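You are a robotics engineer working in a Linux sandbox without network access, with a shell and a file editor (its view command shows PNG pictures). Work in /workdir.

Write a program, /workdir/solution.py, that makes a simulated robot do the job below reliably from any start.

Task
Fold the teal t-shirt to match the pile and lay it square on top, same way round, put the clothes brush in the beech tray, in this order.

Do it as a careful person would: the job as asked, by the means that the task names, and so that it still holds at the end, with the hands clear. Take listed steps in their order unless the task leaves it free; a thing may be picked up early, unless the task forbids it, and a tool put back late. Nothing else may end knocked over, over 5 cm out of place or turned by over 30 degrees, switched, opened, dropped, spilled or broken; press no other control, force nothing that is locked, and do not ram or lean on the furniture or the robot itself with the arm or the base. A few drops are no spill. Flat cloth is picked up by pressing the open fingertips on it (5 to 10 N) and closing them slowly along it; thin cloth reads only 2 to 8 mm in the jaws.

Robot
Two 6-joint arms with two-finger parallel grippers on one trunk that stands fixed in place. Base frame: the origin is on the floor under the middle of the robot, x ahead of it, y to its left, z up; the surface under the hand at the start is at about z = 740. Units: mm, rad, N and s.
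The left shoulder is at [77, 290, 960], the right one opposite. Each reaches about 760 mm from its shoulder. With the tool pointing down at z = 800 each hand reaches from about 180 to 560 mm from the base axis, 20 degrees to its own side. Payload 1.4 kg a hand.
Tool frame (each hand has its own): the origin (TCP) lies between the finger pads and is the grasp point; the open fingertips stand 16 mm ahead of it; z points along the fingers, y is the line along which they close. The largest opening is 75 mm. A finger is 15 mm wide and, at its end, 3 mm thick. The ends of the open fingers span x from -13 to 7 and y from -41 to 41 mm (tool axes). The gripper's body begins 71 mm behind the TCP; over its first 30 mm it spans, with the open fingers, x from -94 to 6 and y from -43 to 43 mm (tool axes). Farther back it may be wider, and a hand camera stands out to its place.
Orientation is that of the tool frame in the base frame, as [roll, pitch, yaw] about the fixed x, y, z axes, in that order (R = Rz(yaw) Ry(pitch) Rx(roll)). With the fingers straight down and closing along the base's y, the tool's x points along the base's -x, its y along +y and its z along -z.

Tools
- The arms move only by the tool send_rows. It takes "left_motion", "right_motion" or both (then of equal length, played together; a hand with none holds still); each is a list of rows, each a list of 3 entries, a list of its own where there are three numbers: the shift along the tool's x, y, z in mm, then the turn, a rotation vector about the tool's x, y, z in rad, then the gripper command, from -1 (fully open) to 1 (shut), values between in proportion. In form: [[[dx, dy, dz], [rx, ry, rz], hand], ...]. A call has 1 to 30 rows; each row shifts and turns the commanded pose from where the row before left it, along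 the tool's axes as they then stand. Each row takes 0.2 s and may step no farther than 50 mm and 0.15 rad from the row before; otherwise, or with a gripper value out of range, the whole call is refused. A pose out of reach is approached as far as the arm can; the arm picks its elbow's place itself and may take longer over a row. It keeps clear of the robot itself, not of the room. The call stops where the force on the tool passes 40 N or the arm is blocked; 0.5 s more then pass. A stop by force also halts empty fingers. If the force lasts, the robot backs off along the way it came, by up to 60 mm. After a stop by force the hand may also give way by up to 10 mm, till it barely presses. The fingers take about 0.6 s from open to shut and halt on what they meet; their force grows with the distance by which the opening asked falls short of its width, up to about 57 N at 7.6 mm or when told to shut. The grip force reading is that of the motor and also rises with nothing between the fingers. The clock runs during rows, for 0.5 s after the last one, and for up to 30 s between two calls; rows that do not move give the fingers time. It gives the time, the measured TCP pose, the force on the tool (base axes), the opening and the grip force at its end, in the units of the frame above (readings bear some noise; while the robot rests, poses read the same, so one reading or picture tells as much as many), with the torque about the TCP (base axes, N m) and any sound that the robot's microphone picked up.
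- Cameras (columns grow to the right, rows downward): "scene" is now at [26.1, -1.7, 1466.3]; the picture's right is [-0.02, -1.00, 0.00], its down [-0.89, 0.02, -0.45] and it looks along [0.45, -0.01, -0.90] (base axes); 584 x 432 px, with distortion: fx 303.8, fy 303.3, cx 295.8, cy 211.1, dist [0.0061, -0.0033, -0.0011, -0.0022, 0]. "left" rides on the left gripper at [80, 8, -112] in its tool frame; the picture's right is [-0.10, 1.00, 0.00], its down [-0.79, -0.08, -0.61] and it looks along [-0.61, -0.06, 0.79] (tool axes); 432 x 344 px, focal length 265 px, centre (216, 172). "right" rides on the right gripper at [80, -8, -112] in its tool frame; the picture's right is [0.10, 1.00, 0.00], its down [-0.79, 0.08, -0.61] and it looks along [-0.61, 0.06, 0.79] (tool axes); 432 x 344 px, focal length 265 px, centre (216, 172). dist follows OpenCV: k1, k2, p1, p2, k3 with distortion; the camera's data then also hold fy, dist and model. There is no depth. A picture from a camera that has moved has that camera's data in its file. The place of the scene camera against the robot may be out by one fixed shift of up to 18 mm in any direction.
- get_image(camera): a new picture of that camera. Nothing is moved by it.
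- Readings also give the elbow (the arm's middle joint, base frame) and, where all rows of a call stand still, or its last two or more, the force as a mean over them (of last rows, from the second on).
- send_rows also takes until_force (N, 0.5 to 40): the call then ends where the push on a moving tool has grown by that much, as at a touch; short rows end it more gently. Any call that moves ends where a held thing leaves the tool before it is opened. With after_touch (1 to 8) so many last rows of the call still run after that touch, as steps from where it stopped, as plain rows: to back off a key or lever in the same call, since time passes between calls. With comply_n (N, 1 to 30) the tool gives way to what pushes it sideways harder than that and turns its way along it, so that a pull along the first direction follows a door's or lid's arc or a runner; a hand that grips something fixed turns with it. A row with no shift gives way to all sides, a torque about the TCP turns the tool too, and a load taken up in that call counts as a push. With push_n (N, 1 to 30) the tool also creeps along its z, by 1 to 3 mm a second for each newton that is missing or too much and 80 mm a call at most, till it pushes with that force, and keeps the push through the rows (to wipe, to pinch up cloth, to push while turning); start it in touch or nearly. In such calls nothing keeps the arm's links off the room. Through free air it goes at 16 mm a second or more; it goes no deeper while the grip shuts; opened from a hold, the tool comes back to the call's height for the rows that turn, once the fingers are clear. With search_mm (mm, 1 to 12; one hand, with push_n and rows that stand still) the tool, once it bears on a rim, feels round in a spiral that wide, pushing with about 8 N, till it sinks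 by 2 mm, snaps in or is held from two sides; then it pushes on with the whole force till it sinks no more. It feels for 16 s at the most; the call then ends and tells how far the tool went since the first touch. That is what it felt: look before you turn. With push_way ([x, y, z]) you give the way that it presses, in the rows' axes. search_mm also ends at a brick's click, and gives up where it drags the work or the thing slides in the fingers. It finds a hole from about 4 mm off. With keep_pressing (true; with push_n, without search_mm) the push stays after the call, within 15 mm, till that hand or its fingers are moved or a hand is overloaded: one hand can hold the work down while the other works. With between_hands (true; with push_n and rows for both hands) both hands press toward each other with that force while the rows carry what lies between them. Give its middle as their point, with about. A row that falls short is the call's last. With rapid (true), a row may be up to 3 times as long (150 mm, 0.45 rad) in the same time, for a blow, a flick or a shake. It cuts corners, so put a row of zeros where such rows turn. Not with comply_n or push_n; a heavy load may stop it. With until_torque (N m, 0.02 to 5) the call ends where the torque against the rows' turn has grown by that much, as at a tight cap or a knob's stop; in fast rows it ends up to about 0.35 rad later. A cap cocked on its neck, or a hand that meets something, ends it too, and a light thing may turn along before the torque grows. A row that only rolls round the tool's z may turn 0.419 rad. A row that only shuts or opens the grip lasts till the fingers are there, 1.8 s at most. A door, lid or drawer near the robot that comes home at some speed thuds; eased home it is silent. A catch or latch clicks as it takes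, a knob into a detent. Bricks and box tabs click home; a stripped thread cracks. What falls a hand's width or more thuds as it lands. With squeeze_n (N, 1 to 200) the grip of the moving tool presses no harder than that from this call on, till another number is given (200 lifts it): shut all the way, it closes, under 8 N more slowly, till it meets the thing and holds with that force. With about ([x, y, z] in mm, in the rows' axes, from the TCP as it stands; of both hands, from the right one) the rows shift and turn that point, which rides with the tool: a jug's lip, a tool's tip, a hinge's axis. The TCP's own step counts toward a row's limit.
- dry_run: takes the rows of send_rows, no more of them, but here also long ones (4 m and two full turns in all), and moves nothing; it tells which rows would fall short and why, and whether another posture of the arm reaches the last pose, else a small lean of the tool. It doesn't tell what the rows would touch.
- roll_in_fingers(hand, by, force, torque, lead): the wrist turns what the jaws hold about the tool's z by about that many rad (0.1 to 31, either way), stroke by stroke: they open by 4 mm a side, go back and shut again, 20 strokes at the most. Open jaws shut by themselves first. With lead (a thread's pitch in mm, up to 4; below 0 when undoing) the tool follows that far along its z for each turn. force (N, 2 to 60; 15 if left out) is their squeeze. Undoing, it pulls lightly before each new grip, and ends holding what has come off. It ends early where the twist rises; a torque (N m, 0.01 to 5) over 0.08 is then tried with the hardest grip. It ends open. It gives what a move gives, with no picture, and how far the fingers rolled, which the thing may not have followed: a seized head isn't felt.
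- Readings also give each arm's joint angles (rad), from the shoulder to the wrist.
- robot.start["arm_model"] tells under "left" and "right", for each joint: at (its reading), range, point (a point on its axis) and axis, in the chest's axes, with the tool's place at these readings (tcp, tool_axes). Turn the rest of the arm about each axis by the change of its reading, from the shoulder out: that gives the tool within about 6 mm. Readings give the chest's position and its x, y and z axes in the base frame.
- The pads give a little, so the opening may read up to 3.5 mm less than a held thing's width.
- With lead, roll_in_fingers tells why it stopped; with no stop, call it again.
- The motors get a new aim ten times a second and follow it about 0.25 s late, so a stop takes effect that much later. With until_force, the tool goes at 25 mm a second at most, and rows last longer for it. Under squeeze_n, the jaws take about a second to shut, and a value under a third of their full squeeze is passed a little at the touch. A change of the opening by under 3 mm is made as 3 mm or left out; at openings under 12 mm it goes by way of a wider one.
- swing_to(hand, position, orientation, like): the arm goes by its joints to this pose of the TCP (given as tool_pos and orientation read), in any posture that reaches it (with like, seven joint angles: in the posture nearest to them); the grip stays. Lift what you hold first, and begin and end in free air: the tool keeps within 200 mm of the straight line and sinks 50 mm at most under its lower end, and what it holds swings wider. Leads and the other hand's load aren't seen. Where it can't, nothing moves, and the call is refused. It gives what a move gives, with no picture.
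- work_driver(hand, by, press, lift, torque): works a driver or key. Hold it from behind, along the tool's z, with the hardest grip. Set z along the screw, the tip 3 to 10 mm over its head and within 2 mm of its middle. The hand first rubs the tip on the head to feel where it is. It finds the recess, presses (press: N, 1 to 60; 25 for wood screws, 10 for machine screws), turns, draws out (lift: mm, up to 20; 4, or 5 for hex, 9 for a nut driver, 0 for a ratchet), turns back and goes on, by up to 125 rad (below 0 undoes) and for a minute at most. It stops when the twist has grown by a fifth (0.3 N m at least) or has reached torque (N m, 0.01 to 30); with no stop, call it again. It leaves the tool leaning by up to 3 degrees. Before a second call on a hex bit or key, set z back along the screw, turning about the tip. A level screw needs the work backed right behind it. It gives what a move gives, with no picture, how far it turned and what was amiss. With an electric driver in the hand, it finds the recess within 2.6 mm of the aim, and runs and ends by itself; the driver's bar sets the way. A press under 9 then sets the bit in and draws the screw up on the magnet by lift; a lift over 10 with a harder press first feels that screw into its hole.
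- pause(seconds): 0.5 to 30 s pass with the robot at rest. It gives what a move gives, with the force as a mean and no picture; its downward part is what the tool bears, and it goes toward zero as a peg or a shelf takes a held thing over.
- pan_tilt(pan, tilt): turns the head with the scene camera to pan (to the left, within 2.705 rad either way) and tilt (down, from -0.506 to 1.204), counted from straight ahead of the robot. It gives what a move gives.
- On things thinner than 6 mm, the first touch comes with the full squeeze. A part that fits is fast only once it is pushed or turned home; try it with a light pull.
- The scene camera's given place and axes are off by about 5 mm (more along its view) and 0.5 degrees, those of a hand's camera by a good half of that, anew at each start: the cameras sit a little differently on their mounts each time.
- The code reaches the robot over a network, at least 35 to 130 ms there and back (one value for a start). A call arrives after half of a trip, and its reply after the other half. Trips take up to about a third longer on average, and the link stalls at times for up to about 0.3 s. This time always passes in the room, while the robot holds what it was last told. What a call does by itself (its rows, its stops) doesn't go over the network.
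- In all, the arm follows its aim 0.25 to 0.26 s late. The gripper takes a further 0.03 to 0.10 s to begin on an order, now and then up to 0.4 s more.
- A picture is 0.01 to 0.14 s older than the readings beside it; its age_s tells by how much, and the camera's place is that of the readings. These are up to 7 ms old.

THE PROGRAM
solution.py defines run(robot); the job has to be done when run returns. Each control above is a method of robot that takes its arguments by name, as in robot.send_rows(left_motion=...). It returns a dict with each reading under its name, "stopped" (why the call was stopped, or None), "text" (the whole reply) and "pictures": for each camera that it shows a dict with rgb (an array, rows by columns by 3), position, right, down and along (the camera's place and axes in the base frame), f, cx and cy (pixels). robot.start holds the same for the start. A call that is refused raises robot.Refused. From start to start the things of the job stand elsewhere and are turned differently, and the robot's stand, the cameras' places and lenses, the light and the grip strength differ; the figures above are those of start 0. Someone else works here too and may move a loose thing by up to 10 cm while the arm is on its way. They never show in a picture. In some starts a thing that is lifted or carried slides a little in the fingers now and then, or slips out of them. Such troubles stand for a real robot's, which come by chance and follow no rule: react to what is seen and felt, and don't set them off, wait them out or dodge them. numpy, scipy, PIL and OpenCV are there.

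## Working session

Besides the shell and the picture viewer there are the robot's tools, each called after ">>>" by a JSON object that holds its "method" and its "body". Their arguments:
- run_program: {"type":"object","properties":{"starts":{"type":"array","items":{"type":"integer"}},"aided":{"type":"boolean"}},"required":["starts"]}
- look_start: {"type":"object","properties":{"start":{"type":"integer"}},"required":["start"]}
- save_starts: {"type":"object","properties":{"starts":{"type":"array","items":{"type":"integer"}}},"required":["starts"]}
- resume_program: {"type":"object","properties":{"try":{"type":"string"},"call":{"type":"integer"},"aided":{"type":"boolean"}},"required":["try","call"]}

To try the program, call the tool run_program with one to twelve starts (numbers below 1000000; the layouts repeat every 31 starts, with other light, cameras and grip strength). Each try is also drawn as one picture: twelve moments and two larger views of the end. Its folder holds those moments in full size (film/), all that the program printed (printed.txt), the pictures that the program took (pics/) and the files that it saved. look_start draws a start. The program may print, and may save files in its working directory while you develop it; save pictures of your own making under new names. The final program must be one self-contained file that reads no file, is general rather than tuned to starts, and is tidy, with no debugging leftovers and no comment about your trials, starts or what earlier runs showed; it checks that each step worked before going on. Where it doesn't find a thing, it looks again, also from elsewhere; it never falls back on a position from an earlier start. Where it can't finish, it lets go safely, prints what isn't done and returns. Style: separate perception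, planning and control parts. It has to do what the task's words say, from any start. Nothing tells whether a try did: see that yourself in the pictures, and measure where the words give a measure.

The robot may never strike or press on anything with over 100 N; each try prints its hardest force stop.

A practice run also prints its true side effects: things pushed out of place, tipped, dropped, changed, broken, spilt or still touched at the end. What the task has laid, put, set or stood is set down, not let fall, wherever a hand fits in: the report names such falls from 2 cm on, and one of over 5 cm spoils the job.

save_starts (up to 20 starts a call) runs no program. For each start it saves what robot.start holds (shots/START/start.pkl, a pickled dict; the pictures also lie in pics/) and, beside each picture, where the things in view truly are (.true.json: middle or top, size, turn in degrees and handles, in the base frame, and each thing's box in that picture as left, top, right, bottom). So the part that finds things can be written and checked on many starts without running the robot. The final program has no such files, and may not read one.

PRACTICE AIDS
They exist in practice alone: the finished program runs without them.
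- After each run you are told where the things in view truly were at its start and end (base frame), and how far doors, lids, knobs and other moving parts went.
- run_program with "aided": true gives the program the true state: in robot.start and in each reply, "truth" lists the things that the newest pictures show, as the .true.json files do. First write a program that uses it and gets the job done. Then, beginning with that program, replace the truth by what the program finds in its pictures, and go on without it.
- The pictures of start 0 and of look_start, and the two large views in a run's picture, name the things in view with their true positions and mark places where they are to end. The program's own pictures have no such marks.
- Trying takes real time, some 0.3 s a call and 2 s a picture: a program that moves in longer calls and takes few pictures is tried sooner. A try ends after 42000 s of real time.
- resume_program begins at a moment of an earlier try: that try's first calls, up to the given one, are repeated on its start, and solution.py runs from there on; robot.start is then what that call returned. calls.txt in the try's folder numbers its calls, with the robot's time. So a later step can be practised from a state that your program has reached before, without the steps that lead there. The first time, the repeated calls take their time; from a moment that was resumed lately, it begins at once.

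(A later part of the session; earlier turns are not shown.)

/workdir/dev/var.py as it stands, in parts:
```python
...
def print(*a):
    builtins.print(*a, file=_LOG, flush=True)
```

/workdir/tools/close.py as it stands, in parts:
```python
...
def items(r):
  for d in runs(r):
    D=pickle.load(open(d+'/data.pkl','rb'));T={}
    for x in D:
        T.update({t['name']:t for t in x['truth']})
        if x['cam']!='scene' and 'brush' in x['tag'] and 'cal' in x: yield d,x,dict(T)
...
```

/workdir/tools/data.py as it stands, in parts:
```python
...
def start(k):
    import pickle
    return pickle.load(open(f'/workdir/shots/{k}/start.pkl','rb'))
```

```bash
cd /workdir; sed '/^class Calibration/,$d' src/b_see.py
```

```text
# ---------------------------------------------------------------------------------------------
# Perception
# ---------------------------------------------------------------------------------------------

OUTLINE_SHORTFALL = 1.5  # by which the cloth's outline in a scene picture lies inside its edge
DRAG_PIVOT = 50.0  # how far ahead of its middle a folded shirt turns when it is dragged by its front edge


class Camera:
    """The place, axes and lens with which a picture was taken."""

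    def __init__(self, picture, fix=np.zeros(6)):
        self.rgb = np.array(picture["rgb"], np.float32)
        self.eye = np.array(picture["position"], float) + fix[:3]
        self.axes = turn(fix[3:]) @ np.array([picture["right"], picture["down"], picture["along"]], float).T
        self.focal = np.array([picture["f"], picture.get("fy", picture["f"])])
        self.centre = np.array([picture["cx"], picture["cy"]])
        self.dist = picture.get("dist", [0.0] * 5)

    def pixels(self, points):
        local = (points - self.eye) @ self.axes
        x, y = (np.clip(local[..., i] / np.maximum(local[..., 2], 1.0), -2, 2) for i in (0, 1))
        k1, k2, p1, p2, k3 = self.dist
        r = x * x + y * y
        swell = 1 + r * (k1 + r * (k2 + r * k3))
        bent = [x * swell + 2 * p1 * x * y + p2 * (r + 2 * x * x), y * swell + 2 * p2 * x * y + p1 * (r + 2 * y * y)]
        return np.stack(bent, -1) * self.focal + self.centre

    def colours(self, points):
        """The colours seen toward a two-dimensional array of points; NaN outside the picture."""
        return cv2.remap(self.rgb, self.pixels(points).astype(np.float32), None, cv2.INTER_LINEAR, borderValue=(math.nan,) * 3)

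    def rays(self, pixels):
        """Directions toward pixels, for a lens without distortion."""
        return np.column_stack([(pixels - self.centre) / self.focal, np.ones(len(pixels))]) @ self.axes.T


def plate_edge(picture):
    """Rays from the scene camera to the rim of the robot's dark plate, each with the rim's true place and outward direction."""
    camera = Camera(picture)
    front, side, top = PLATE_CORNER
    rim = [(x, y, s, 0) for y in np.arange(40 - side, side - 39, 12) for x, s in ((front, 1), (PLATE_REAR, -1))]
    rim += [(x, s * side, 0, s) for x in np.arange(PLATE_REAR + 12, front - 11, 4) for s in (-1, 1)]
    points, outward = np.array([at(r[:2], top) for r in rim]), np.array([at(r[2:], 0) for r in rim])
    steps = np.arange(-40, 40.1, 0.25)
    grey = camera.colours(points[:, None] + steps[:, None] * outward[:, None]).mean(2)
    blur = lambda width, order: np.nan_to_num(gaussian_filter1d(grey, width, order=order, mode="nearest"))
    rise, rows = blur(4, 1), np.arange(len(grey))
    peak = (rise / (blur(12, 0) + 10)).argmax(1)
    peak = np.where(np.abs(np.arange(len(steps)) - peak[:, None]) < 10, rise, 0).argmax(1)
    deep, inner, outer = (np.nan_to_num(grey[rows, np.clip(peak + d, 0, len(steps) - 1)]) for d in (-40, -14, 14))
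    good = (outer > 1.2 * inner + 4) & (inner < 1.8 * np.nanmedian(grey[:, :40]))
    good &= (np.abs(inner - deep) < 0.25 * (outer - inner)) & (np.abs(steps[peak]) < 35)
    return (points + steps[peak, None] * outward - camera.eye)[good], points[good], outward[good]


def aim_scene_camera(pictures):
    """The shift and turn of the scene camera that bring the robot's plate to where its pictures show it."""
    rays, points, outward = (np.vstack(part) for part in zip(*map(plate_edge, pictures)))
    doubt = np.array([9.0, 9.0, 6.0, 0.005, 0.005, 0.005])

    def misfit(fix, slack):
        eye, turned = np.array(pictures[0]["position"]) + fix[:3], rays @ turn(fix[3:]).T
        gaps = ((eye + turned * (PLATE_CORNER[2] - eye[2]) / turned[:, 2:] - points) * outward).sum(1) / slack
        return np.concatenate([0.7 * tempered(gaps), fix / doubt])

    fix = np.zeros(6)
    for slack in (12.0, 5.0, 2.0, 1.0):
        fix = least_squares(misfit, fix, x_scale=doubt, args=(slack,)).x
    return fix


class View:
    """A picture redrawn as a part of the table seen from straight above, with masks of what lies there."""

    def __init__(self, camera, low=(120.0, -720.0), high=(900.0, 760.0), step=1.5):
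        self.eye, self.low, self.step = camera.eye, np.array(low, float), step
        y, x = np.mgrid[low[1]:high[1]:step, low[0]:high[0]:step]
        self.grid = np.stack([x, y], -1)
        rgb = camera.colours(np.stack([x, y, np.full_like(x, CLOTH_Z)], -1))
        self.seen = np.isfinite(rgb[..., 0])
        if self.eye[0] < PLATE_CORNER[0] and self.eye[2] > PLATE_CORNER[2] + 100:
            over = self.lifted(self.grid, PLATE_CORNER[2])
            self.seen &= (over[..., 0] > PLATE_CORNER[0] + 2) | (np.abs(over[..., 1]) > PLATE_CORNER[1] + 2)
        rgb = cv2.GaussianBlur(np.nan_to_num(rgb, nan=100.0), (0, 0), 1.0) + 6
        self.glare = rgb.max(2) > 220
        greyish = self.seen & (rgb.min(2) > 0.75 * rgb.max(2)) & (rgb.max(2) < 235)
        if greyish.any():
            cast = np.median(rgb[greyish], axis=0)
            rgb = rgb * cast.mean() / cast
        red, green, blue = np.moveaxis(rgb, -1, 0)
        self.brightness = rgb.mean(2)
        self.vivid = 1 - rgb.min(2) / rgb.max(2)
        self.redness = (red - green) / np.maximum(red - blue, 1)
        self.teal = self.seen & (green > 1.45 * red) & (blue > 0.76 * green) & (blue < 1.3 * green)
        self.warm = self.seen & (red > 1.3 * blue) & (red > green) & (green > blue)

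    def lifted(self, points, z):
        """Where things that seem to lie at these places of the table are, if they are at height z."""
        return self.eye[:2] + (points - self.eye[:2]) * (self.eye[2] - z) / (self.eye[2] - CLOTH_Z)

    def dropped(self, points, z):
        """Where on the table points at height z seem to lie."""
        return self.eye[:2] + (points - self.eye[:2]) * (self.eye[2] - CLOTH_Z) / (self.eye[2] - z)

    def sample(self, layer, points):
        cells = np.round((np.asarray(points) - self.low) / self.step).astype(int)
        return layer[np.clip(cells[..., 1], 0, layer.shape[0] - 1), np.clip(cells[..., 0], 0, layer.shape[1] - 1)]

    def outlines(self, mask, least_area, neck=6.0):
        """The outlines of a mask's patches, largest first, with links narrower than neck cut."""
        size = 2 * round(neck / self.step / 2) + 1
        mask = cv2.morphologyEx(mask.astype(np.uint8), cv2.MORPH_CLOSE, np.ones((3, 3), np.uint8))
        cv2.drawContours(mask, cv2.findContours(mask, cv2.RETR_EXTERNAL, cv2.CHAIN_APPROX_NONE)[0], -1, 1, cv2.FILLED)
        mask = cv2.morphologyEx(mask, cv2.MORPH_OPEN, cv2.getStructuringElement(cv2.MORPH_ELLIPSE, (size, size)))
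        found = [self.low + self.step * c[:, 0] for c in cv2.findContours(mask, cv2.RETR_EXTERNAL, cv2.CHAIN_APPROX_NONE)[0]]
        return sorted((o for o in found if area(o) > least_area), key=area, reverse=True)

    def true_edge(self, outline):
        """The part of an outline that is not merely the edge of what the camera sees."""
        inner = cv2.erode(self.seen.astype(np.uint8), np.ones((7, 7), np.uint8), borderValue=0)
        return outline[self.sample(inner, outline) > 0]


def area(outline):
    return cv2.contourArea(outline.astype(np.float32))


def bounding_box(outline):
    """The smallest box round an outline, headed along its longer side."""
    middle, (a, b), angle = cv2.minAreaRect(outline.astype(np.float32))
    return Box(np.array(middle), wrap(angle + 90 * (b > a), 180), (max(a, b), min(a, b)))


def beyond(points, corners):
    """How far each point lies outside the convex hull of the corners; below zero inside it."""
    planes = ConvexHull(corners).equations
    return (points @ planes[:, :2].T + planes[:, 2]).max(-1)


@dataclass
class Shape:
    """A thing's size, the corners and heights that make its silhouette, and how far its edge may stray from that."""
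    size: tuple
    heights: tuple
    corners: tuple = None
    stray: float = 3.0

    def silhouette(self, view, middle, heading):
        box = Box(middle, heading, self.size)
        corners = np.array([box.point(*c) for c in self.corners]) if self.corners else box.corners()
        return np.vstack([view.dropped(corners, TABLE_Z + z) for z in self.heights])

    def fit(self, view, outline, guess):
        """Moves the silhouette from a guess onto an outline. Also gives the share of it that the outline bears out."""
        points = view.true_edge(outline)[::2]
        pose = np.array([*guess.middle, guess.heading])

        def gaps(pose, points):
            return beyond(points, self.silhouette(view, pose[:2], pose[2]))

        for slack in np.maximum((15.0, 6.0, 3.0), self.stray):
            near = points[np.abs(gaps(pose, points)) < 4 * slack]
            if len(near) > 12:
                pose = least_squares(lambda p: np.append(gaps(p, near), (p[:2] - guess.middle) / 4), pose, loss="cauchy", f_scale=slack).x
        borne = (np.abs(gaps(pose, points)) < 6 + self.stray).sum() * 2.2 * view.step
        return Box(pose[:2], pose[2], self.size), borne / ConvexHull(self.silhouette(view, pose[:2], pose[2])).area

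    def fits(self, view, outlines, weight=1.0):
        """The thing's place on each outline that suits it, with a score."""
        for outline in outlines:
            box = bounding_box(view.lifted(outline, TABLE_Z + np.mean(self.heights)))
            if 0.6 < box.size[0] / self.size[0] < 1.45 and box.size[1] < self.size[1] + 80:
                box, share = self.fit(view, outline, box)
                if share > 0.5:
                    yield box, weight * min(share, 1.0)


def best(fits):
    """The place with the highest score, or None."""
    return max(fits, key=lambda fit: fit[1], default=(None, 0))[0]


PILE = Shape((234.0, 204.0), (20, 30), ((118, 103), (-113, 95), (-116, -105), (108, -110)))
TOPPED_PILE = Shape(PILE.size, (30, 60), ((114, 110), (-116, 100), (-116, -100), (114, -110)), 12.0)
TRAY = Shape((191.0, 102.0), (11, 29))
BRUSH = Shape((118.0, 43.0), (22, 39))
TIPPED_BRUSH = Shape((118.0, 43.0), (6, 40), ((59, 9), (-59, 9), (-59, -9), (59, -9)))


def find_tray(view):
    outlines = [o for o in view.outlines(view.warm, 9000) if area(o) < 32000]
    return best(TRAY.fits(view, outlines))


def follow_tray(view, guess):
    """The tray near a guess, of which the view may show only parts; None if the view speaks against it."""
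    view.seen &= view.warm | ~view.glare  # sunlight bleaches the wood
    outlines = view.outlines(view.warm & (guess.distance(view.grid) < 60), 150)
    tray = TRAY.fit(view, np.vstack(outlines), guess)[0] if outlines else guess
    gaps = beyond(view.grid, TRAY.silhouette(view, tray.middle, tray.heading))
    agreeing = (view.warm & (gaps < 6)).sum()
    disagreeing = (view.seen & ~view.warm & (gaps < -8)).sum() + (view.warm & (gaps > 6) & (gaps < 60)).sum()
    return tray if agreeing + 100 > 4 * disagreeing and norm(tray.middle - guess.middle) < 35 else None


def find_brush(view):
    """The brush, by the wood of its back, which is redder than that of the tray."""
    surely, likely = (view.outlines(view.warm & (view.redness > least) & (view.redness < 0.8), 1200, 12) for least in (0.565, 0.51))
    return best([*BRUSH.fits(view, surely), *BRUSH.fits(view, likely, 0.88), *TIPPED_BRUSH.fits(view, surely + likely, 0.8)])


def print_place(view, outline):
    """The middle of the pale print within a garment's outline, or None."""
    inside = cv2.fillPoly(np.zeros(view.seen.shape, np.uint8), [((outline - view.low) / view.step).astype(np.int32)], 1)
    patches = view.outlines((inside > 0) & view.seen & ~view.teal, 800, 12)
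    return patches[0].mean(0) if patches else None


def find_pile(view):
    """The pile of folded shirts, headed away from the print on its top."""
    for outline in view.outlines(view.teal, 25000, 20)[::-1]:
        box = bounding_box(view.lifted(outline, PILE_TOP))
        if box.size[0] < 300:
            mark = print_place(view, outline)
            collar = 0.0 if mark is None else heading(box.middle - view.lifted(mark, PILE_TOP))
            return follow_pile(view, [box.at(box.middle, collar + wrap(box.heading - collar, 90))])
    return None


def follow_pile(view, guesses, shape=PILE, strip=None):
    """The pile near one of the guesses (the likeliest first), apart from the strip if one lies there, or None."""
    outlines = view.outlines(view.teal & (strip is None or strip.distance(view.grid) > 6), 15000, 8)
    fits = []
    for rank, guess in enumerate(guesses if outlines else []):
        outline = max(outlines, key=lambda o: cv2.pointPolygonTest(o.astype(np.float32), guess.middle.tolist(), True))
        mark = print_place(view, outline)
        for box, share in (shape.fit(view, outline, guess.at(guess.middle, guess.heading + t)) for t in (0, -15, 15)):
            behind = 0.0 if mark is None else -box.local(view.lifted(mark, TABLE_Z + max(shape.heights)))[0]
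            if share > 0.35:
                fits.append((box, share + min(behind, 45) / 200 - rank / 200))  # the outline alone is nearly square
    return best(fits)


def teal_points(view, pile):
    """Where a view shows cloth at the height of the pile's top, in the pile's axes."""
    solid = cv2.morphologyEx(view.teal.astype(np.uint8), cv2.MORPH_OPEN, np.ones((3, 3), np.uint8))
    return pile.local(view.lifted(view.grid[solid > 0], PILE_TOP))


def follow_top(view, pile):
    """Where the pile's top shirt lies, if its rear edge shows that it has been dragged backward; otherwise None."""
    points = teal_points(view, pile)
    points = points[np.abs(points[:, 1]) < 75]
    if len(points) < 1000:
        return None
    planes = ConvexHull(points).equations
    ahead, left, offset = planes[planes[:, 0] < 0].T
    corner, middle = ((-(left * station + offset) / ahead).max() for station in (-55, 0))
    dragged, turned = middle + pile.size[0] / 2 - 4, math.degrees(math.atan2(corner - middle, 55))
    if not -90 < dragged < -8 or abs(turned) > 20:
        return None
    return pile.at(pile.point(DRAG_PIVOT + dragged, 0) - DRAG_PIVOT * way(pile.heading + turned), pile.heading + turned)


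def shoulder_overhang(view, pile):
    """How far the right shoulder of the shirt that is being drawn onto the pile stands out over its side."""
    ahead, left = teal_points(view, pile).T
    return max(-left[np.abs(ahead - 125) < 25].min(initial=0) - pile.size[1] / 2, 0)


def find_shirt(view, pile):
    """The outline of the loose shirt, counterclockwise, or None."""
    off_pile = beyond(view.grid, PILE.silhouette(view, pile.middle, pile.heading)) > 8
    outlines = view.outlines(view.teal & off_pile, 30000, 8)
    if not outlines:
        return None
    return outlines[0] if cv2.contourArea(outlines[0].astype(np.float32), True) > 0 else outlines[0][::-1]


def edge_point(outline, corner_heading, distance):
    """A point of an outline and the inward heading there, a distance on (counterclockwise) from its outermost corner."""
    path = np.roll(outline, -int(np.argmax(outline @ way(corner_heading))), axis=0)[::int(np.sign(distance))]
    reach = np.maximum.accumulate(np.linalg.norm(path - path[0], axis=1))
    before, point, after = (path[np.abs(reach - abs(distance) - d) < 8].mean(0) for d in (-45, 0, 10))
    return point, heading(after - before) + 90 * np.sign(distance)


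def strip_edges(outline, strip, ahead):
    """How far to the left of a strip's axis its right and its left edge lie at a station."""
    local = strip.local(outline)
    across = local[np.abs(local[:, 0] - ahead) < 15, 1]
    middle = (across.min() + across.max()) / 2
    return np.median(across[across <= middle]), np.median(across[across >= middle])


def measure_strip(outline, about):
    """The box along the middle line of the shirt with its sides folded under, headed roughly as given."""
    box = bounding_box(outline)
    box = box.at(box.middle, about + wrap(box.heading - about, 180))
    stations = np.linspace(-0.42, 0.36, 12) * box.size[0]
    edges = np.array([strip_edges(outline, box, s) for s in stations])
    slope, offset = np.polyfit(stations, edges.mean(1), 1)
    box = box.at(box.point(0, offset), box.heading + math.degrees(math.atan(slope)))
    ahead = box.local(outline)[:, 0]
    hem, collar = np.percentile(ahead, (4, 99))
    return Box(box.point((hem + collar) / 2, 0), box.heading, (collar - hem, float(np.diff(edges).max())))


def find_clutter(view, brush):
    """Points of the table on which something other than the clothes and the brush lies."""
    usual = cv2.medianBlur(np.clip(view.brightness, 0, 255).astype(np.uint8), 61)
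    odd = view.seen & ((view.vivid > 0.35) | (view.brightness < 0.75 * usual))
    known = cv2.dilate(view.teal.astype(np.uint8), np.ones((25, 25), np.uint8)) > 0
    known |= beyond(view.grid, np.vstack([BRUSH.silhouette(view, brush.middle, brush.heading), brush.corners()])) < 20
    return np.vstack([np.empty((0, 2)), *view.outlines(odd & ~known, 150, 9)])


def gap_field(outline, margin=300):
    """A function that tells how far points lie outside an outline; below zero inside it."""
    low = outline.min(0) - margin
    inside = cv2.fillPoly(np.zeros((np.ptp(outline, axis=0)[::-1] + 2 * margin).astype(int), np.uint8), [np.round(outline - low).astype(np.int32)], 1)
    gaps = cv2.GaussianBlur(cv2.distanceTransform(1 - inside, cv2.DIST_L2, 0) - cv2.distanceTransform(inside, cv2.DIST_L2, 0), (0, 0), 1.5)
    return lambda points: map_coordinates(gaps, (points - low).T[::-1], float, order=1, mode="nearest")


class Sight:
    """A hand camera's picture, with the arm's posture as it was read. Places are in tool axes, from the fingertips."""

    def __init__(self, picture, arm, opening):
        self.picture, self.arm, self.camera = picture, arm, Camera(picture)
        self.eye = (self.camera.eye - arm.tip) @ arm.axes
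        self.finger_ends = np.array([[8.0, s * (opening / 2 + 1.5), 0.0] for s in (-1, 1)])

    def pixels(self, places):
        return np.round(self.camera.pixels(self.arm.tip + places @ self.arm.axes.T)).astype(np.int32)

    def rays(self, pixels):
        return self.camera.rays(pixels) @ self.arm.axes

    def hidden(self, laden=False):
        """The part of the picture that the hand fills, and with laden the brush in it."""
        mask = np.zeros(self.camera.rgb.shape[:2], np.uint8)
        mask[int(0.68 * len(mask)):] = 1
        for end, side in zip(self.pixels(self.finger_ends), (-1, 1)):
            cv2.fillPoly(mask, [(end + np.array([(-14, -16), (16, -16), (125, 110), (-24, 110)]) * (side, 1)).astype(np.int32)], 1)
        if laden:
            cv2.fillPoly(mask, [self.pixels(np.array([(72, 25, -24), (72, -25, -24), (-72, -25, -24), (-72, 25, -24)]))], 1)
        return mask > 0

    def cloth_edge(self):
        """Rays to where teal ends."""
        red, green, _ = np.moveaxis(cv2.GaussianBlur(self.camera.rgb, (0, 0), 1.3) + 25, -1, 0)
        edge = cv2.Canny(np.clip(400 * (green - red) / green + 30, 0, 255).astype(np.uint8), 60, 110, L2gradient=True)
        return self.rays(np.argwhere((edge > 0) & ~self.hidden())[::4, ::-1])


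def finger_rays(sights):
    """Rays to the ends of the two fingers, which stay in place through sights taken at one opening."""
    green = cv2.GaussianBlur(np.median([sight.camera.rgb[..., 1] for sight in sights], axis=0), (0, 0), 0.8)
    ends = []
    for column, row in sights[0].pixels(sights[0].finger_ends) - 14:
        patch = green[row:row + 36, column:column + 29]
        _, parts = cv2.connectedComponents((patch < (np.percentile(patch, 10) + np.median(patch[:6])) / 2).astype(np.uint8))
        finger = np.argwhere(parts == np.bincount(parts[-8:].ravel(), minlength=2)[1:].argmax() + 1)
        ends.append(finger[:8].mean(0)[::-1] + (column, row - 1) if len(finger) else (column + 14, row + 14))
    return sights[0].rays(np.array(ends))


def strike(eye, rays, z):
    """Where rays from an eye meet the level z."""
    return (eye + rays * (z - eye[2]) / rays[:, 2:])[:, :2]
```

```bash
cd /workdir; cat src/[a-y]_*.py > solution.py; python3 -m py_compile solution.py; python3 - <<'EOF'
import ast,re,collections
s=open('solution.py').read();t=ast.parse(s)
words=collections.Counter(re.findall(r'[A-Za-z_]\w*',s))
for n in ast.walk(t):
    if isinstance(n,(ast.FunctionDef,ast.ClassDef)) and words[n.name]<2: print('unused def',n.name)
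    if isinstance(n,ast.alias) and words[(n.asname or n.name)]<2: print('unused import',n.name)
for n in t.body:
    if isinstance(n,ast.Assign):
        for x in ast.walk(n.targets[0]):
            if isinstance(x,ast.Name) and words[x.id]<2: print('unused const',x.id)
for f in ast.walk(t):
    if isinstance(f,ast.FunctionDef):
        loads={x.id for x in ast.walk(f) if isinstance(x,ast.Name) and isinstance(x.ctx,ast.Load)}
        for x in ast.walk(f):
            if isinstance(x,ast.Name) and isinstance(x.ctx,ast.Store) and x.id not in loads and x.id!='_': print('unused local',f.name,x.id)
        for a in f.args.args:
            if a.arg not in loads and a.arg!='self': print('unused arg',f.name,a.arg)
L=[len(l) for l in s.split('\n')];print(len(L),max(L),[sum(l>k for l in L) for k in (120,130,140,150)])
for i,l in enumerate(s.split('\n')):
    if len(l)>140: print(i+1,l)
print(re.findall(r'\n{4,}',s))
EOF
python3 -m black --version; python3 -m pyflakes --version; ls runs/072_start11/pics | tail -4; head -c 600 runs/072_start11/calls.txt
```

```text
1594 165 [82, 44, 16, 4]
429     inside = cv2.fillPoly(np.zeros((np.ptp(outline, axis=0)[::-1] + 2 * margin).astype(int), np.uint8), [np.round(outline - low).astype(np.int32)], 1)
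707                  0.87: ((-94, 33, -108), (-65, 31, -45)), 0.93: ((-102, 29, -162), (-68, 39, -40)), 0.98: ((-118, 44, -185), (-67, 43, -50))}
799     """The way of the hands from the two pinches on the fold line to the laid strip: the lift, the sweeps out and back, and the letting go."""
850         wishes = {h: Slerp([0, *FLIP_POSTURES], Rotation.from_matrix(postures[h]))(min(share, max(FLIP_POSTURES))).as_matrix() for h in HANDS}
909     return plan_arcs(pile, pile.local(home.middle)[1], lambda end: [*(end.middle - home.middle) / (8, 3), wrap(end.heading - home.heading) / 4])
936         groups.append(backing_off + [stop(pile, ahead, 12, pace=14), stop(pile, ahead, 3, pace=10), stop(pile, ahead, 0, force=drag, pace=8)])
956     return groups, [stop(last, 2, 5, pace=8), stop(last, 0.5 * gap, 20, pace=10), stop(last, gap, 45, pace=20), stop(last, gap, 115, pace=35)]
979         tips = {h: at(pile.point(*SIDE[h] * half) + SIDE[h] * outward[h], SKIM_Z - 2.5 * SIDE[h] + height) - 3 * axes[h][:, 0] for h in HANDS}
980         return Stop(tips, axes, opening, pace, floor=SKIM_Z, free=axes["left"][:, 1], loads={h: SIDE[h] * force * at(way(diagonal), 0) for h in HANDS})
990         return pile.at(pile.middle + min(2.5 * share, 1) * (goal.middle - pile.middle), pile.heading + share * wrap(goal.heading - pile.heading))
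996         tips = {h: at(pile.point(*SIDE[h] * contact), SKIM_Z - 1.5 - 3 * SIDE[h] + height) + SIDE[h] * outward * (gap + girth[h]) - 3 * axes[h][:, 0] for h in HANDS}
1024     return min((b for b in ways if abs(roll_for(hand, b)) < 105), key=lambda b: brush_stop(hand, b, z, pitch).tips[hand][2] + abs(roll_for(hand, b)) / 20)
1133         return [{h: (*blend(start[h], end[h], t), start[h][2] + t * (end[h][2] - start[h][2])) for h in start} for t in np.arange(1, rows + 1) / rows]
1209         self.move(Stop(over(65), axes, PINCH_OPENING, pace=48), Stop(over(18), axes, pace=18), Stop(over(4), axes, pace=6), Stop(over(2), axes, loads=loads, rows=2),
1258         """Takes both hands up and aside, out of the scene camera's view. One that ends far off is from then on taken to be where it is read."""
1514         """One try at taking the brush and setting it down at a goal. With needs_tray, it is put back unless the hand sees the tray there."""
[]
158_right.json
158_right.png
163_scene.json
163_scene.png
1 1.2 s pan_tilt
2 1.3 s get_image
3 3.7 s send_rows
4 3.7 s get_image
5 8.4 s send_rows
6 8.5 s get_image
7 11.5 s send_rows
8 11.6 s get_image
9 14.4 s send_rows
10 14.5 s get_image
11 17.9 s send_rows
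12 17.9 s get_image
13 19.4 s send_rows
14 19.5 s get_image
15 21.4 s send_rows
16 21.4 s get_image
17 23.6 s send_rows
18 23.7 s get_image
19 27.8 s send_rows
20 30.9 s send_rows
21 31.0 s get_image
22 33.9 s send_rows
23 34.0 s get_image
24 37.0 s send_rows
25 37.1 s get_image
26 39.7 s send_rows
27 39.8 s get_image
28 41.4 s send_rows
29 41.4 s get_image
30 43.2 s send_rows
31 43.3 s get_im
python3.13: No module named black
python3.13: No module named pyflakes
```

```bash
cd /workdir; cp -r src dev/src_073pre; cat > tools/wrap.py <<'EOF'
"""breaks lines over LIMIT inside brackets; checks the AST is unchanged"""
import ast,io,tokenize,glob,sys
LIMIT=125
def once(src,skip):
    lines=src.split('\n');stack=[];cands={}
    toks=list(tokenize.generate_tokens(io.StringIO(src).readline))
    for k,t in enumerate(toks):
        r,c=t.start
        if t.type==tokenize.OP and t.string in '([{': stack.append((r,c+1))
        elif t.type==tokenize.OP and t.string in ')]}': stack.pop()
        elif stack and len(lines[r-1])>LIMIT:
            if t.string==',' and toks[k+1].start[0]==r and toks[k+1].type not in(tokenize.NL,tokenize.COMMENT): cands.setdefault(r,[]).append((len(stack),c+1,stack[-1][1]))
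            elif t.type==tokenize.NAME and t.string in('for','if','and','or'): cands.setdefault(r,[]).append((len(stack)-.2,c,stack[-1][1]))
    for r,C in sorted(cands.items()):
        l=lines[r-1]
        if '  # ' in l: continue
        ok=[(d,-c,ind) for d,c,ind in C if c<=LIMIT and ind+len(l[c:].strip())<=LIMIT and len(l[c:].strip())>12 and ind<62 and d<=2]
        if ok:
            d,c,ind=min(ok);c=-c
            lines[r-1:r]=[l[:c].rstrip(),' '*ind+l[c:].strip()];return '\n'.join(lines)
for f in sorted(glob.glob('/workdir/src/[a-y]_*.py')):
    s0=s=open(f).read()
    while (n:=once(s,0)): s=n
    assert ast.dump(ast.parse(s))==ast.dump(ast.parse(s0));open(f,'w').write(s)
    for i,l in enumerate(s.split('\n')):
        if len(l)>LIMIT: print(f[-8:],i+1,len(l),l)
EOF
python3 tools/wrap.py; diff -r dev/src_073pre src | grep '^>' | cut -c3-
```

```text
b_see.py 42 128     """Rays from the scene camera to the rim of the robot's dark plate, each with the rim's true place and outward direction."""
b_see.py 395 135         """Finds the sizes of the arm's flaws with which the sights show the shirt on its known outline. Tells whether they then do."""
b_see.py 411 137                 parts.append(8 * weight / math.sqrt(len(off) + 30) * off / np.hypot(off, slack))  # the edges of other things do not pull
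b_see.py 418 138         return np.count_nonzero(np.abs(np.concatenate([*gaps(self.mount, self.sizes)])) < 5) > 0.33 * sum(len(rays) for *_, rays in edges)
c_kin.py 64 130         return np.maximum(np.concatenate([joints, (floor + 5 + radii - self.hull[:, 2]) / 120, (radii + 22 - to_plate) / 120]), 0)
c_kin.py 85 133         """The shifts and turns of the fingertips that come from unread flaws of likely size: in the joints and in the arm's seat."""
_plan.py 84 137     """Where the hands press on the left sleeve and hem corner, and how they slide, to bring the shoulder within reach; None if it is."""
_plan.py 118 142     """The way of the hands from the two pinches on the fold line to the laid strip: the lift, the sweeps out and back, and the letting go."""
_plan.py 154 135     """The way that draws the strip, held at its middle, in an arch onto the pile: the lift, the climb, the descent and the letting go.
_plan.py 307 132         skew = {"left": 0.0, "right": np.clip(min((275 - pile.corners()[2, 0]) / 1.5, 100 - diagonal), 0, 22)}  # clear of the robot
_plan.py 331 165         tips = {h: at(pile.point(*SIDE[h] * contact), SKIM_Z - 1.5 - 3 * SIDE[h] + height) + SIDE[h] * outward * (gap + girth[h]) - 3 * axes[h][:, 0] for h in HANDS}
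e_ctl.py 223 144         """Takes both hands up and aside, out of the scene camera's view. One that ends far off is from then on taken to be where it is read."""
f_job.py 155 130                    Stop({"right": at(hem + (43, -24), 790)}, {"right": tool_axes(15, 50, 80)}))  # leans out of the left arm's way
f_job.py 178 133         """Draws the strip onto the pile, and aims anew before it is laid down: it may have swung, or dragged the top shirt along."""
f_job.py 184 133         askew = 0.5 - np.clip(hands.opening("left") - hands.opening("right"), -2, 2)  # the thicker pinch has shortened its side more
f_job.py 221 129         """Takes the brush after a close look, with the lean that keeps it level at its goal. Tells whether the hand holds it."""
f_job.py 249 141         """One try at taking the brush and setting it down at a goal. With needs_tray, it is put back unless the hand sees the tray there."""
        return self.at(self.middle + share * (other.middle - self.middle),
                       self.heading + share * wrap(other.heading - self.heading))
        return cv2.remap(self.rgb, self.pixels(points).astype(np.float32), None, cv2.INTER_LINEAR,
                         borderValue=(math.nan,) * 3)
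                pose = least_squares(lambda p: np.append(gaps(p, near), (p[:2] - guess.middle) / 4), pose, loss="cauchy",
                                     f_scale=slack).x
    surely, likely = (view.outlines(view.warm & (view.redness > least) & (view.redness < 0.8), 1200, 12)
                      for least in (0.565, 0.51))
    inside = cv2.fillPoly(np.zeros((np.ptp(outline, axis=0)[::-1] + 2 * margin).astype(int), np.uint8),
                          [np.round(outline - low).astype(np.int32)], 1)
    gaps = cv2.GaussianBlur(cv2.distanceTransform(1 - inside, cv2.DIST_L2,
                                                  0) - cv2.distanceTransform(inside, cv2.DIST_L2, 0), (0, 0), 1.5)
            cv2.fillPoly(mask,
                         [(end + np.array([(-14, -16), (16, -16), (125, 110), (-24, 110)]) * (side, 1)).astype(np.int32)], 1)
            parts = [guess, 4 * tempered(ends.ravel() / 2),
                     ((sizes @ self.upright_shifts - (0, 0, 0.8)) / (7, 7, 1)).ravel()]
        self.lift = math.atan2(span @ ahead,
                               span[2]) - math.atan2(FOREARM * math.sin(bend), UPPER_ARM + FOREARM * math.cos(bend))
        hinges = np.array([UP, self.hinge, self.hinge, self.hinge, unit(np.cross(self.hinge, self.wrist - self.cuff)),
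                           self.axes[:, 2]])
        seat = np.block([[8 * np.eye(3), np.zeros((3, 3))],
                         [0.008 * np.cross(np.eye(3), self.tip - self.base), 0.008 * np.eye(3)]])
        turns = first + least_squares(lambda r: costs(first + r), turns, bounds=(-0.7, 0.7), x_scale=0.1,
                                      max_nfev=40, ftol=1e-3).x
FLIP_POSTURES = {0.25: ((-98, 31, -119), (-65, 40, -52)), 0.45: ((-95, 29, -117), (-65, 35, -44)),
                 0.70: ((-94, 35, -105), (-65, 33, -47)),
                 0.87: ((-94, 33, -108), (-65, 31, -45)), 0.93: ((-102, 29, -162), (-68, 39, -40)),
                 0.98: ((-118, 44, -185), (-67, 43, -50))}
    places = {"left": shirt[np.argmax(shirt @ way(70))] + 55 * way(-108),
              "right": shirt[np.argmax(shirt @ way(142))] + 58 * way(-58)}
            tip = np.maximum((tip + place - distance * axes[:, 2] + 0.28 * (distance - 160) * axes[:, 0]) / 2,
                             (270, -np.inf, 0))
    return [toward(90, 70, 200, 75), toward(90, 40, 90), toward(90, 70, 200, -75), toward(140, 40, 120),
            toward(90, 230, 260),
    return places, level_axes(places,
                              {"left": tool_axes(strip.heading - 90, 10), "right": tool_axes(strip.heading - 75, 10)}, 745)
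        wishes = {h: Slerp([0, *FLIP_POSTURES],
                           Rotation.from_matrix(postures[h]))(min(share, max(FLIP_POSTURES))).as_matrix() for h in HANDS}
        return Stop(tips, {h: turn(UP * math.radians(turned)) @ wishes[h] for h in HANDS}, pace=pace,
                    free=at(left, 0), **more)
    keys = np.array([(0.01, 25), (0.2, 100), (0.5, 138), (0.66, 168), (0.77, 181), (0.865, 152), (0.935, 112),
                     (1.0, top + 22)])
    let_go = [stop(1, top + 24, opening=32, rows=3, floor=PILE_TOP), stop(1.012, top + 55, 20, 10),
              stop(0.98, top + 95, 40, 30)]
        return [max(255 - corners[2, 0], 0) / 6, max(280 - end.middle[0], 0) / 15,
                max(25 - tray.distance(corners).min(), 0) / 4,
    return plan_arcs(pile, pile.local(home.middle)[1],
                     lambda end: [*(end.middle - home.middle) / (8, 3), wrap(end.heading - home.heading) / 4])
        groups.append(backing_off + [stop(pile, ahead, 12, pace=14), stop(pile, ahead, 3, pace=10),
                                     stop(pile, ahead, 0, force=drag, pace=8)])
        groups += in_groups([stop(arc(pile, t * distance, t * turned), ahead, 0, force=drag)
                             for t in np.arange(1, steps + 1) / steps])
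    groups = [[stop(first, gap, 105, pace=48), stop(first, gap, 34), stop(first, gap, 14, pace=8),
               stop(first, 0.7 * gap, 10, pace=8)],
    return groups, [stop(last, 2, 5, pace=8), stop(last, 0.5 * gap, 20, pace=10), stop(last, gap, 45, pace=20),
                    stop(last, gap, 115, pace=35)]
        return berth.at(berth.point(min(ahead, half[0] - half @ np.abs(way(askew)) + 12 * (1 - share)), left),
                        berth.heading + askew)
        outward = {h: gap * way(diagonal) + 7 * way(diagonal + skew[h]) - opening / 2 * way(diagonal - skew[h])
                   for h in HANDS}
        tips = {h: at(pile.point(*SIDE[h] * half) + SIDE[h] * outward[h],
                      SKIM_Z - 2.5 * SIDE[h] + height) - 3 * axes[h][:, 0] for h in HANDS}
        return Stop(tips, axes, opening, pace, floor=SKIM_Z, free=axes["left"][:, 1],
                    loads={h: SIDE[h] * force * at(way(diagonal), 0) for h in HANDS})
        return pile.at(pile.middle + min(2.5 * share, 1) * (goal.middle - pile.middle),
                       pile.heading + share * wrap(goal.heading - pile.heading))
    return min((b for b in ways if abs(roll_for(hand, b)) < 105),
               key=lambda b: brush_stop(hand, b, z, pitch).tips[hand][2] + abs(roll_for(hand, b)) / 20)
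    places = np.vstack([brush.middle] + [np.linspace(a, b, int(norm(b - a) / 22) + 2)[1:]
                                         for a, b in zip(corners, corners[1:])])
        course.append(brush_stop(hand, brush.at(place, heading(place - arm_base(hand)) + roll), z + clearance, pitch, 25
                                 if course else 10))
            end[h] = (*Arm(h, *pose).braced(stop.loads.get(h, np.zeros(3))), start[h][2]
                      if stop.opening is None else stop.opening)
        return [{h: (*blend(start[h], end[h], t), start[h][2] + t * (end[h][2] - start[h][2])) for h in start}
                for t in np.arange(1, rows + 1) / rows]
        shortfalls = {h: (int(row), float(shift), float(angle))
                      for h, row, shift, angle in SHORTFALL.findall(self.reply["text"])}
            self.told[h], self.sent[h], self.jaws[h] = blend(told, next_told,
                                                             share), blend(sent, next_sent, share), poses[row - 1][h][2]
        self.move(Stop(over(65), axes, PINCH_OPENING, pace=48), Stop(over(18), axes, pace=18), Stop(over(4), axes, pace=6),
                  Stop(over(2), axes, loads=loads, rows=2),
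                trim[h] = float(np.clip(trim[h] - off[2] * (0.7 if off[2] > 0 else 0.3), level[h] - loft[h] - 8,
                                        level[h] + 3))
            self.hands.pinch({h: places[h] for h in wanting or places}, axes, opening + 4 * attempt,
                             press=6.5 + 0.9 * attempt, **more)
        axes = self.take_cloth(lambda deeper: middle_pinches(strip, shirt, deeper), WIDE_PINCH, BOTH_LAYERS,
                               top=TABLE_Z + 4, clear=26)
```

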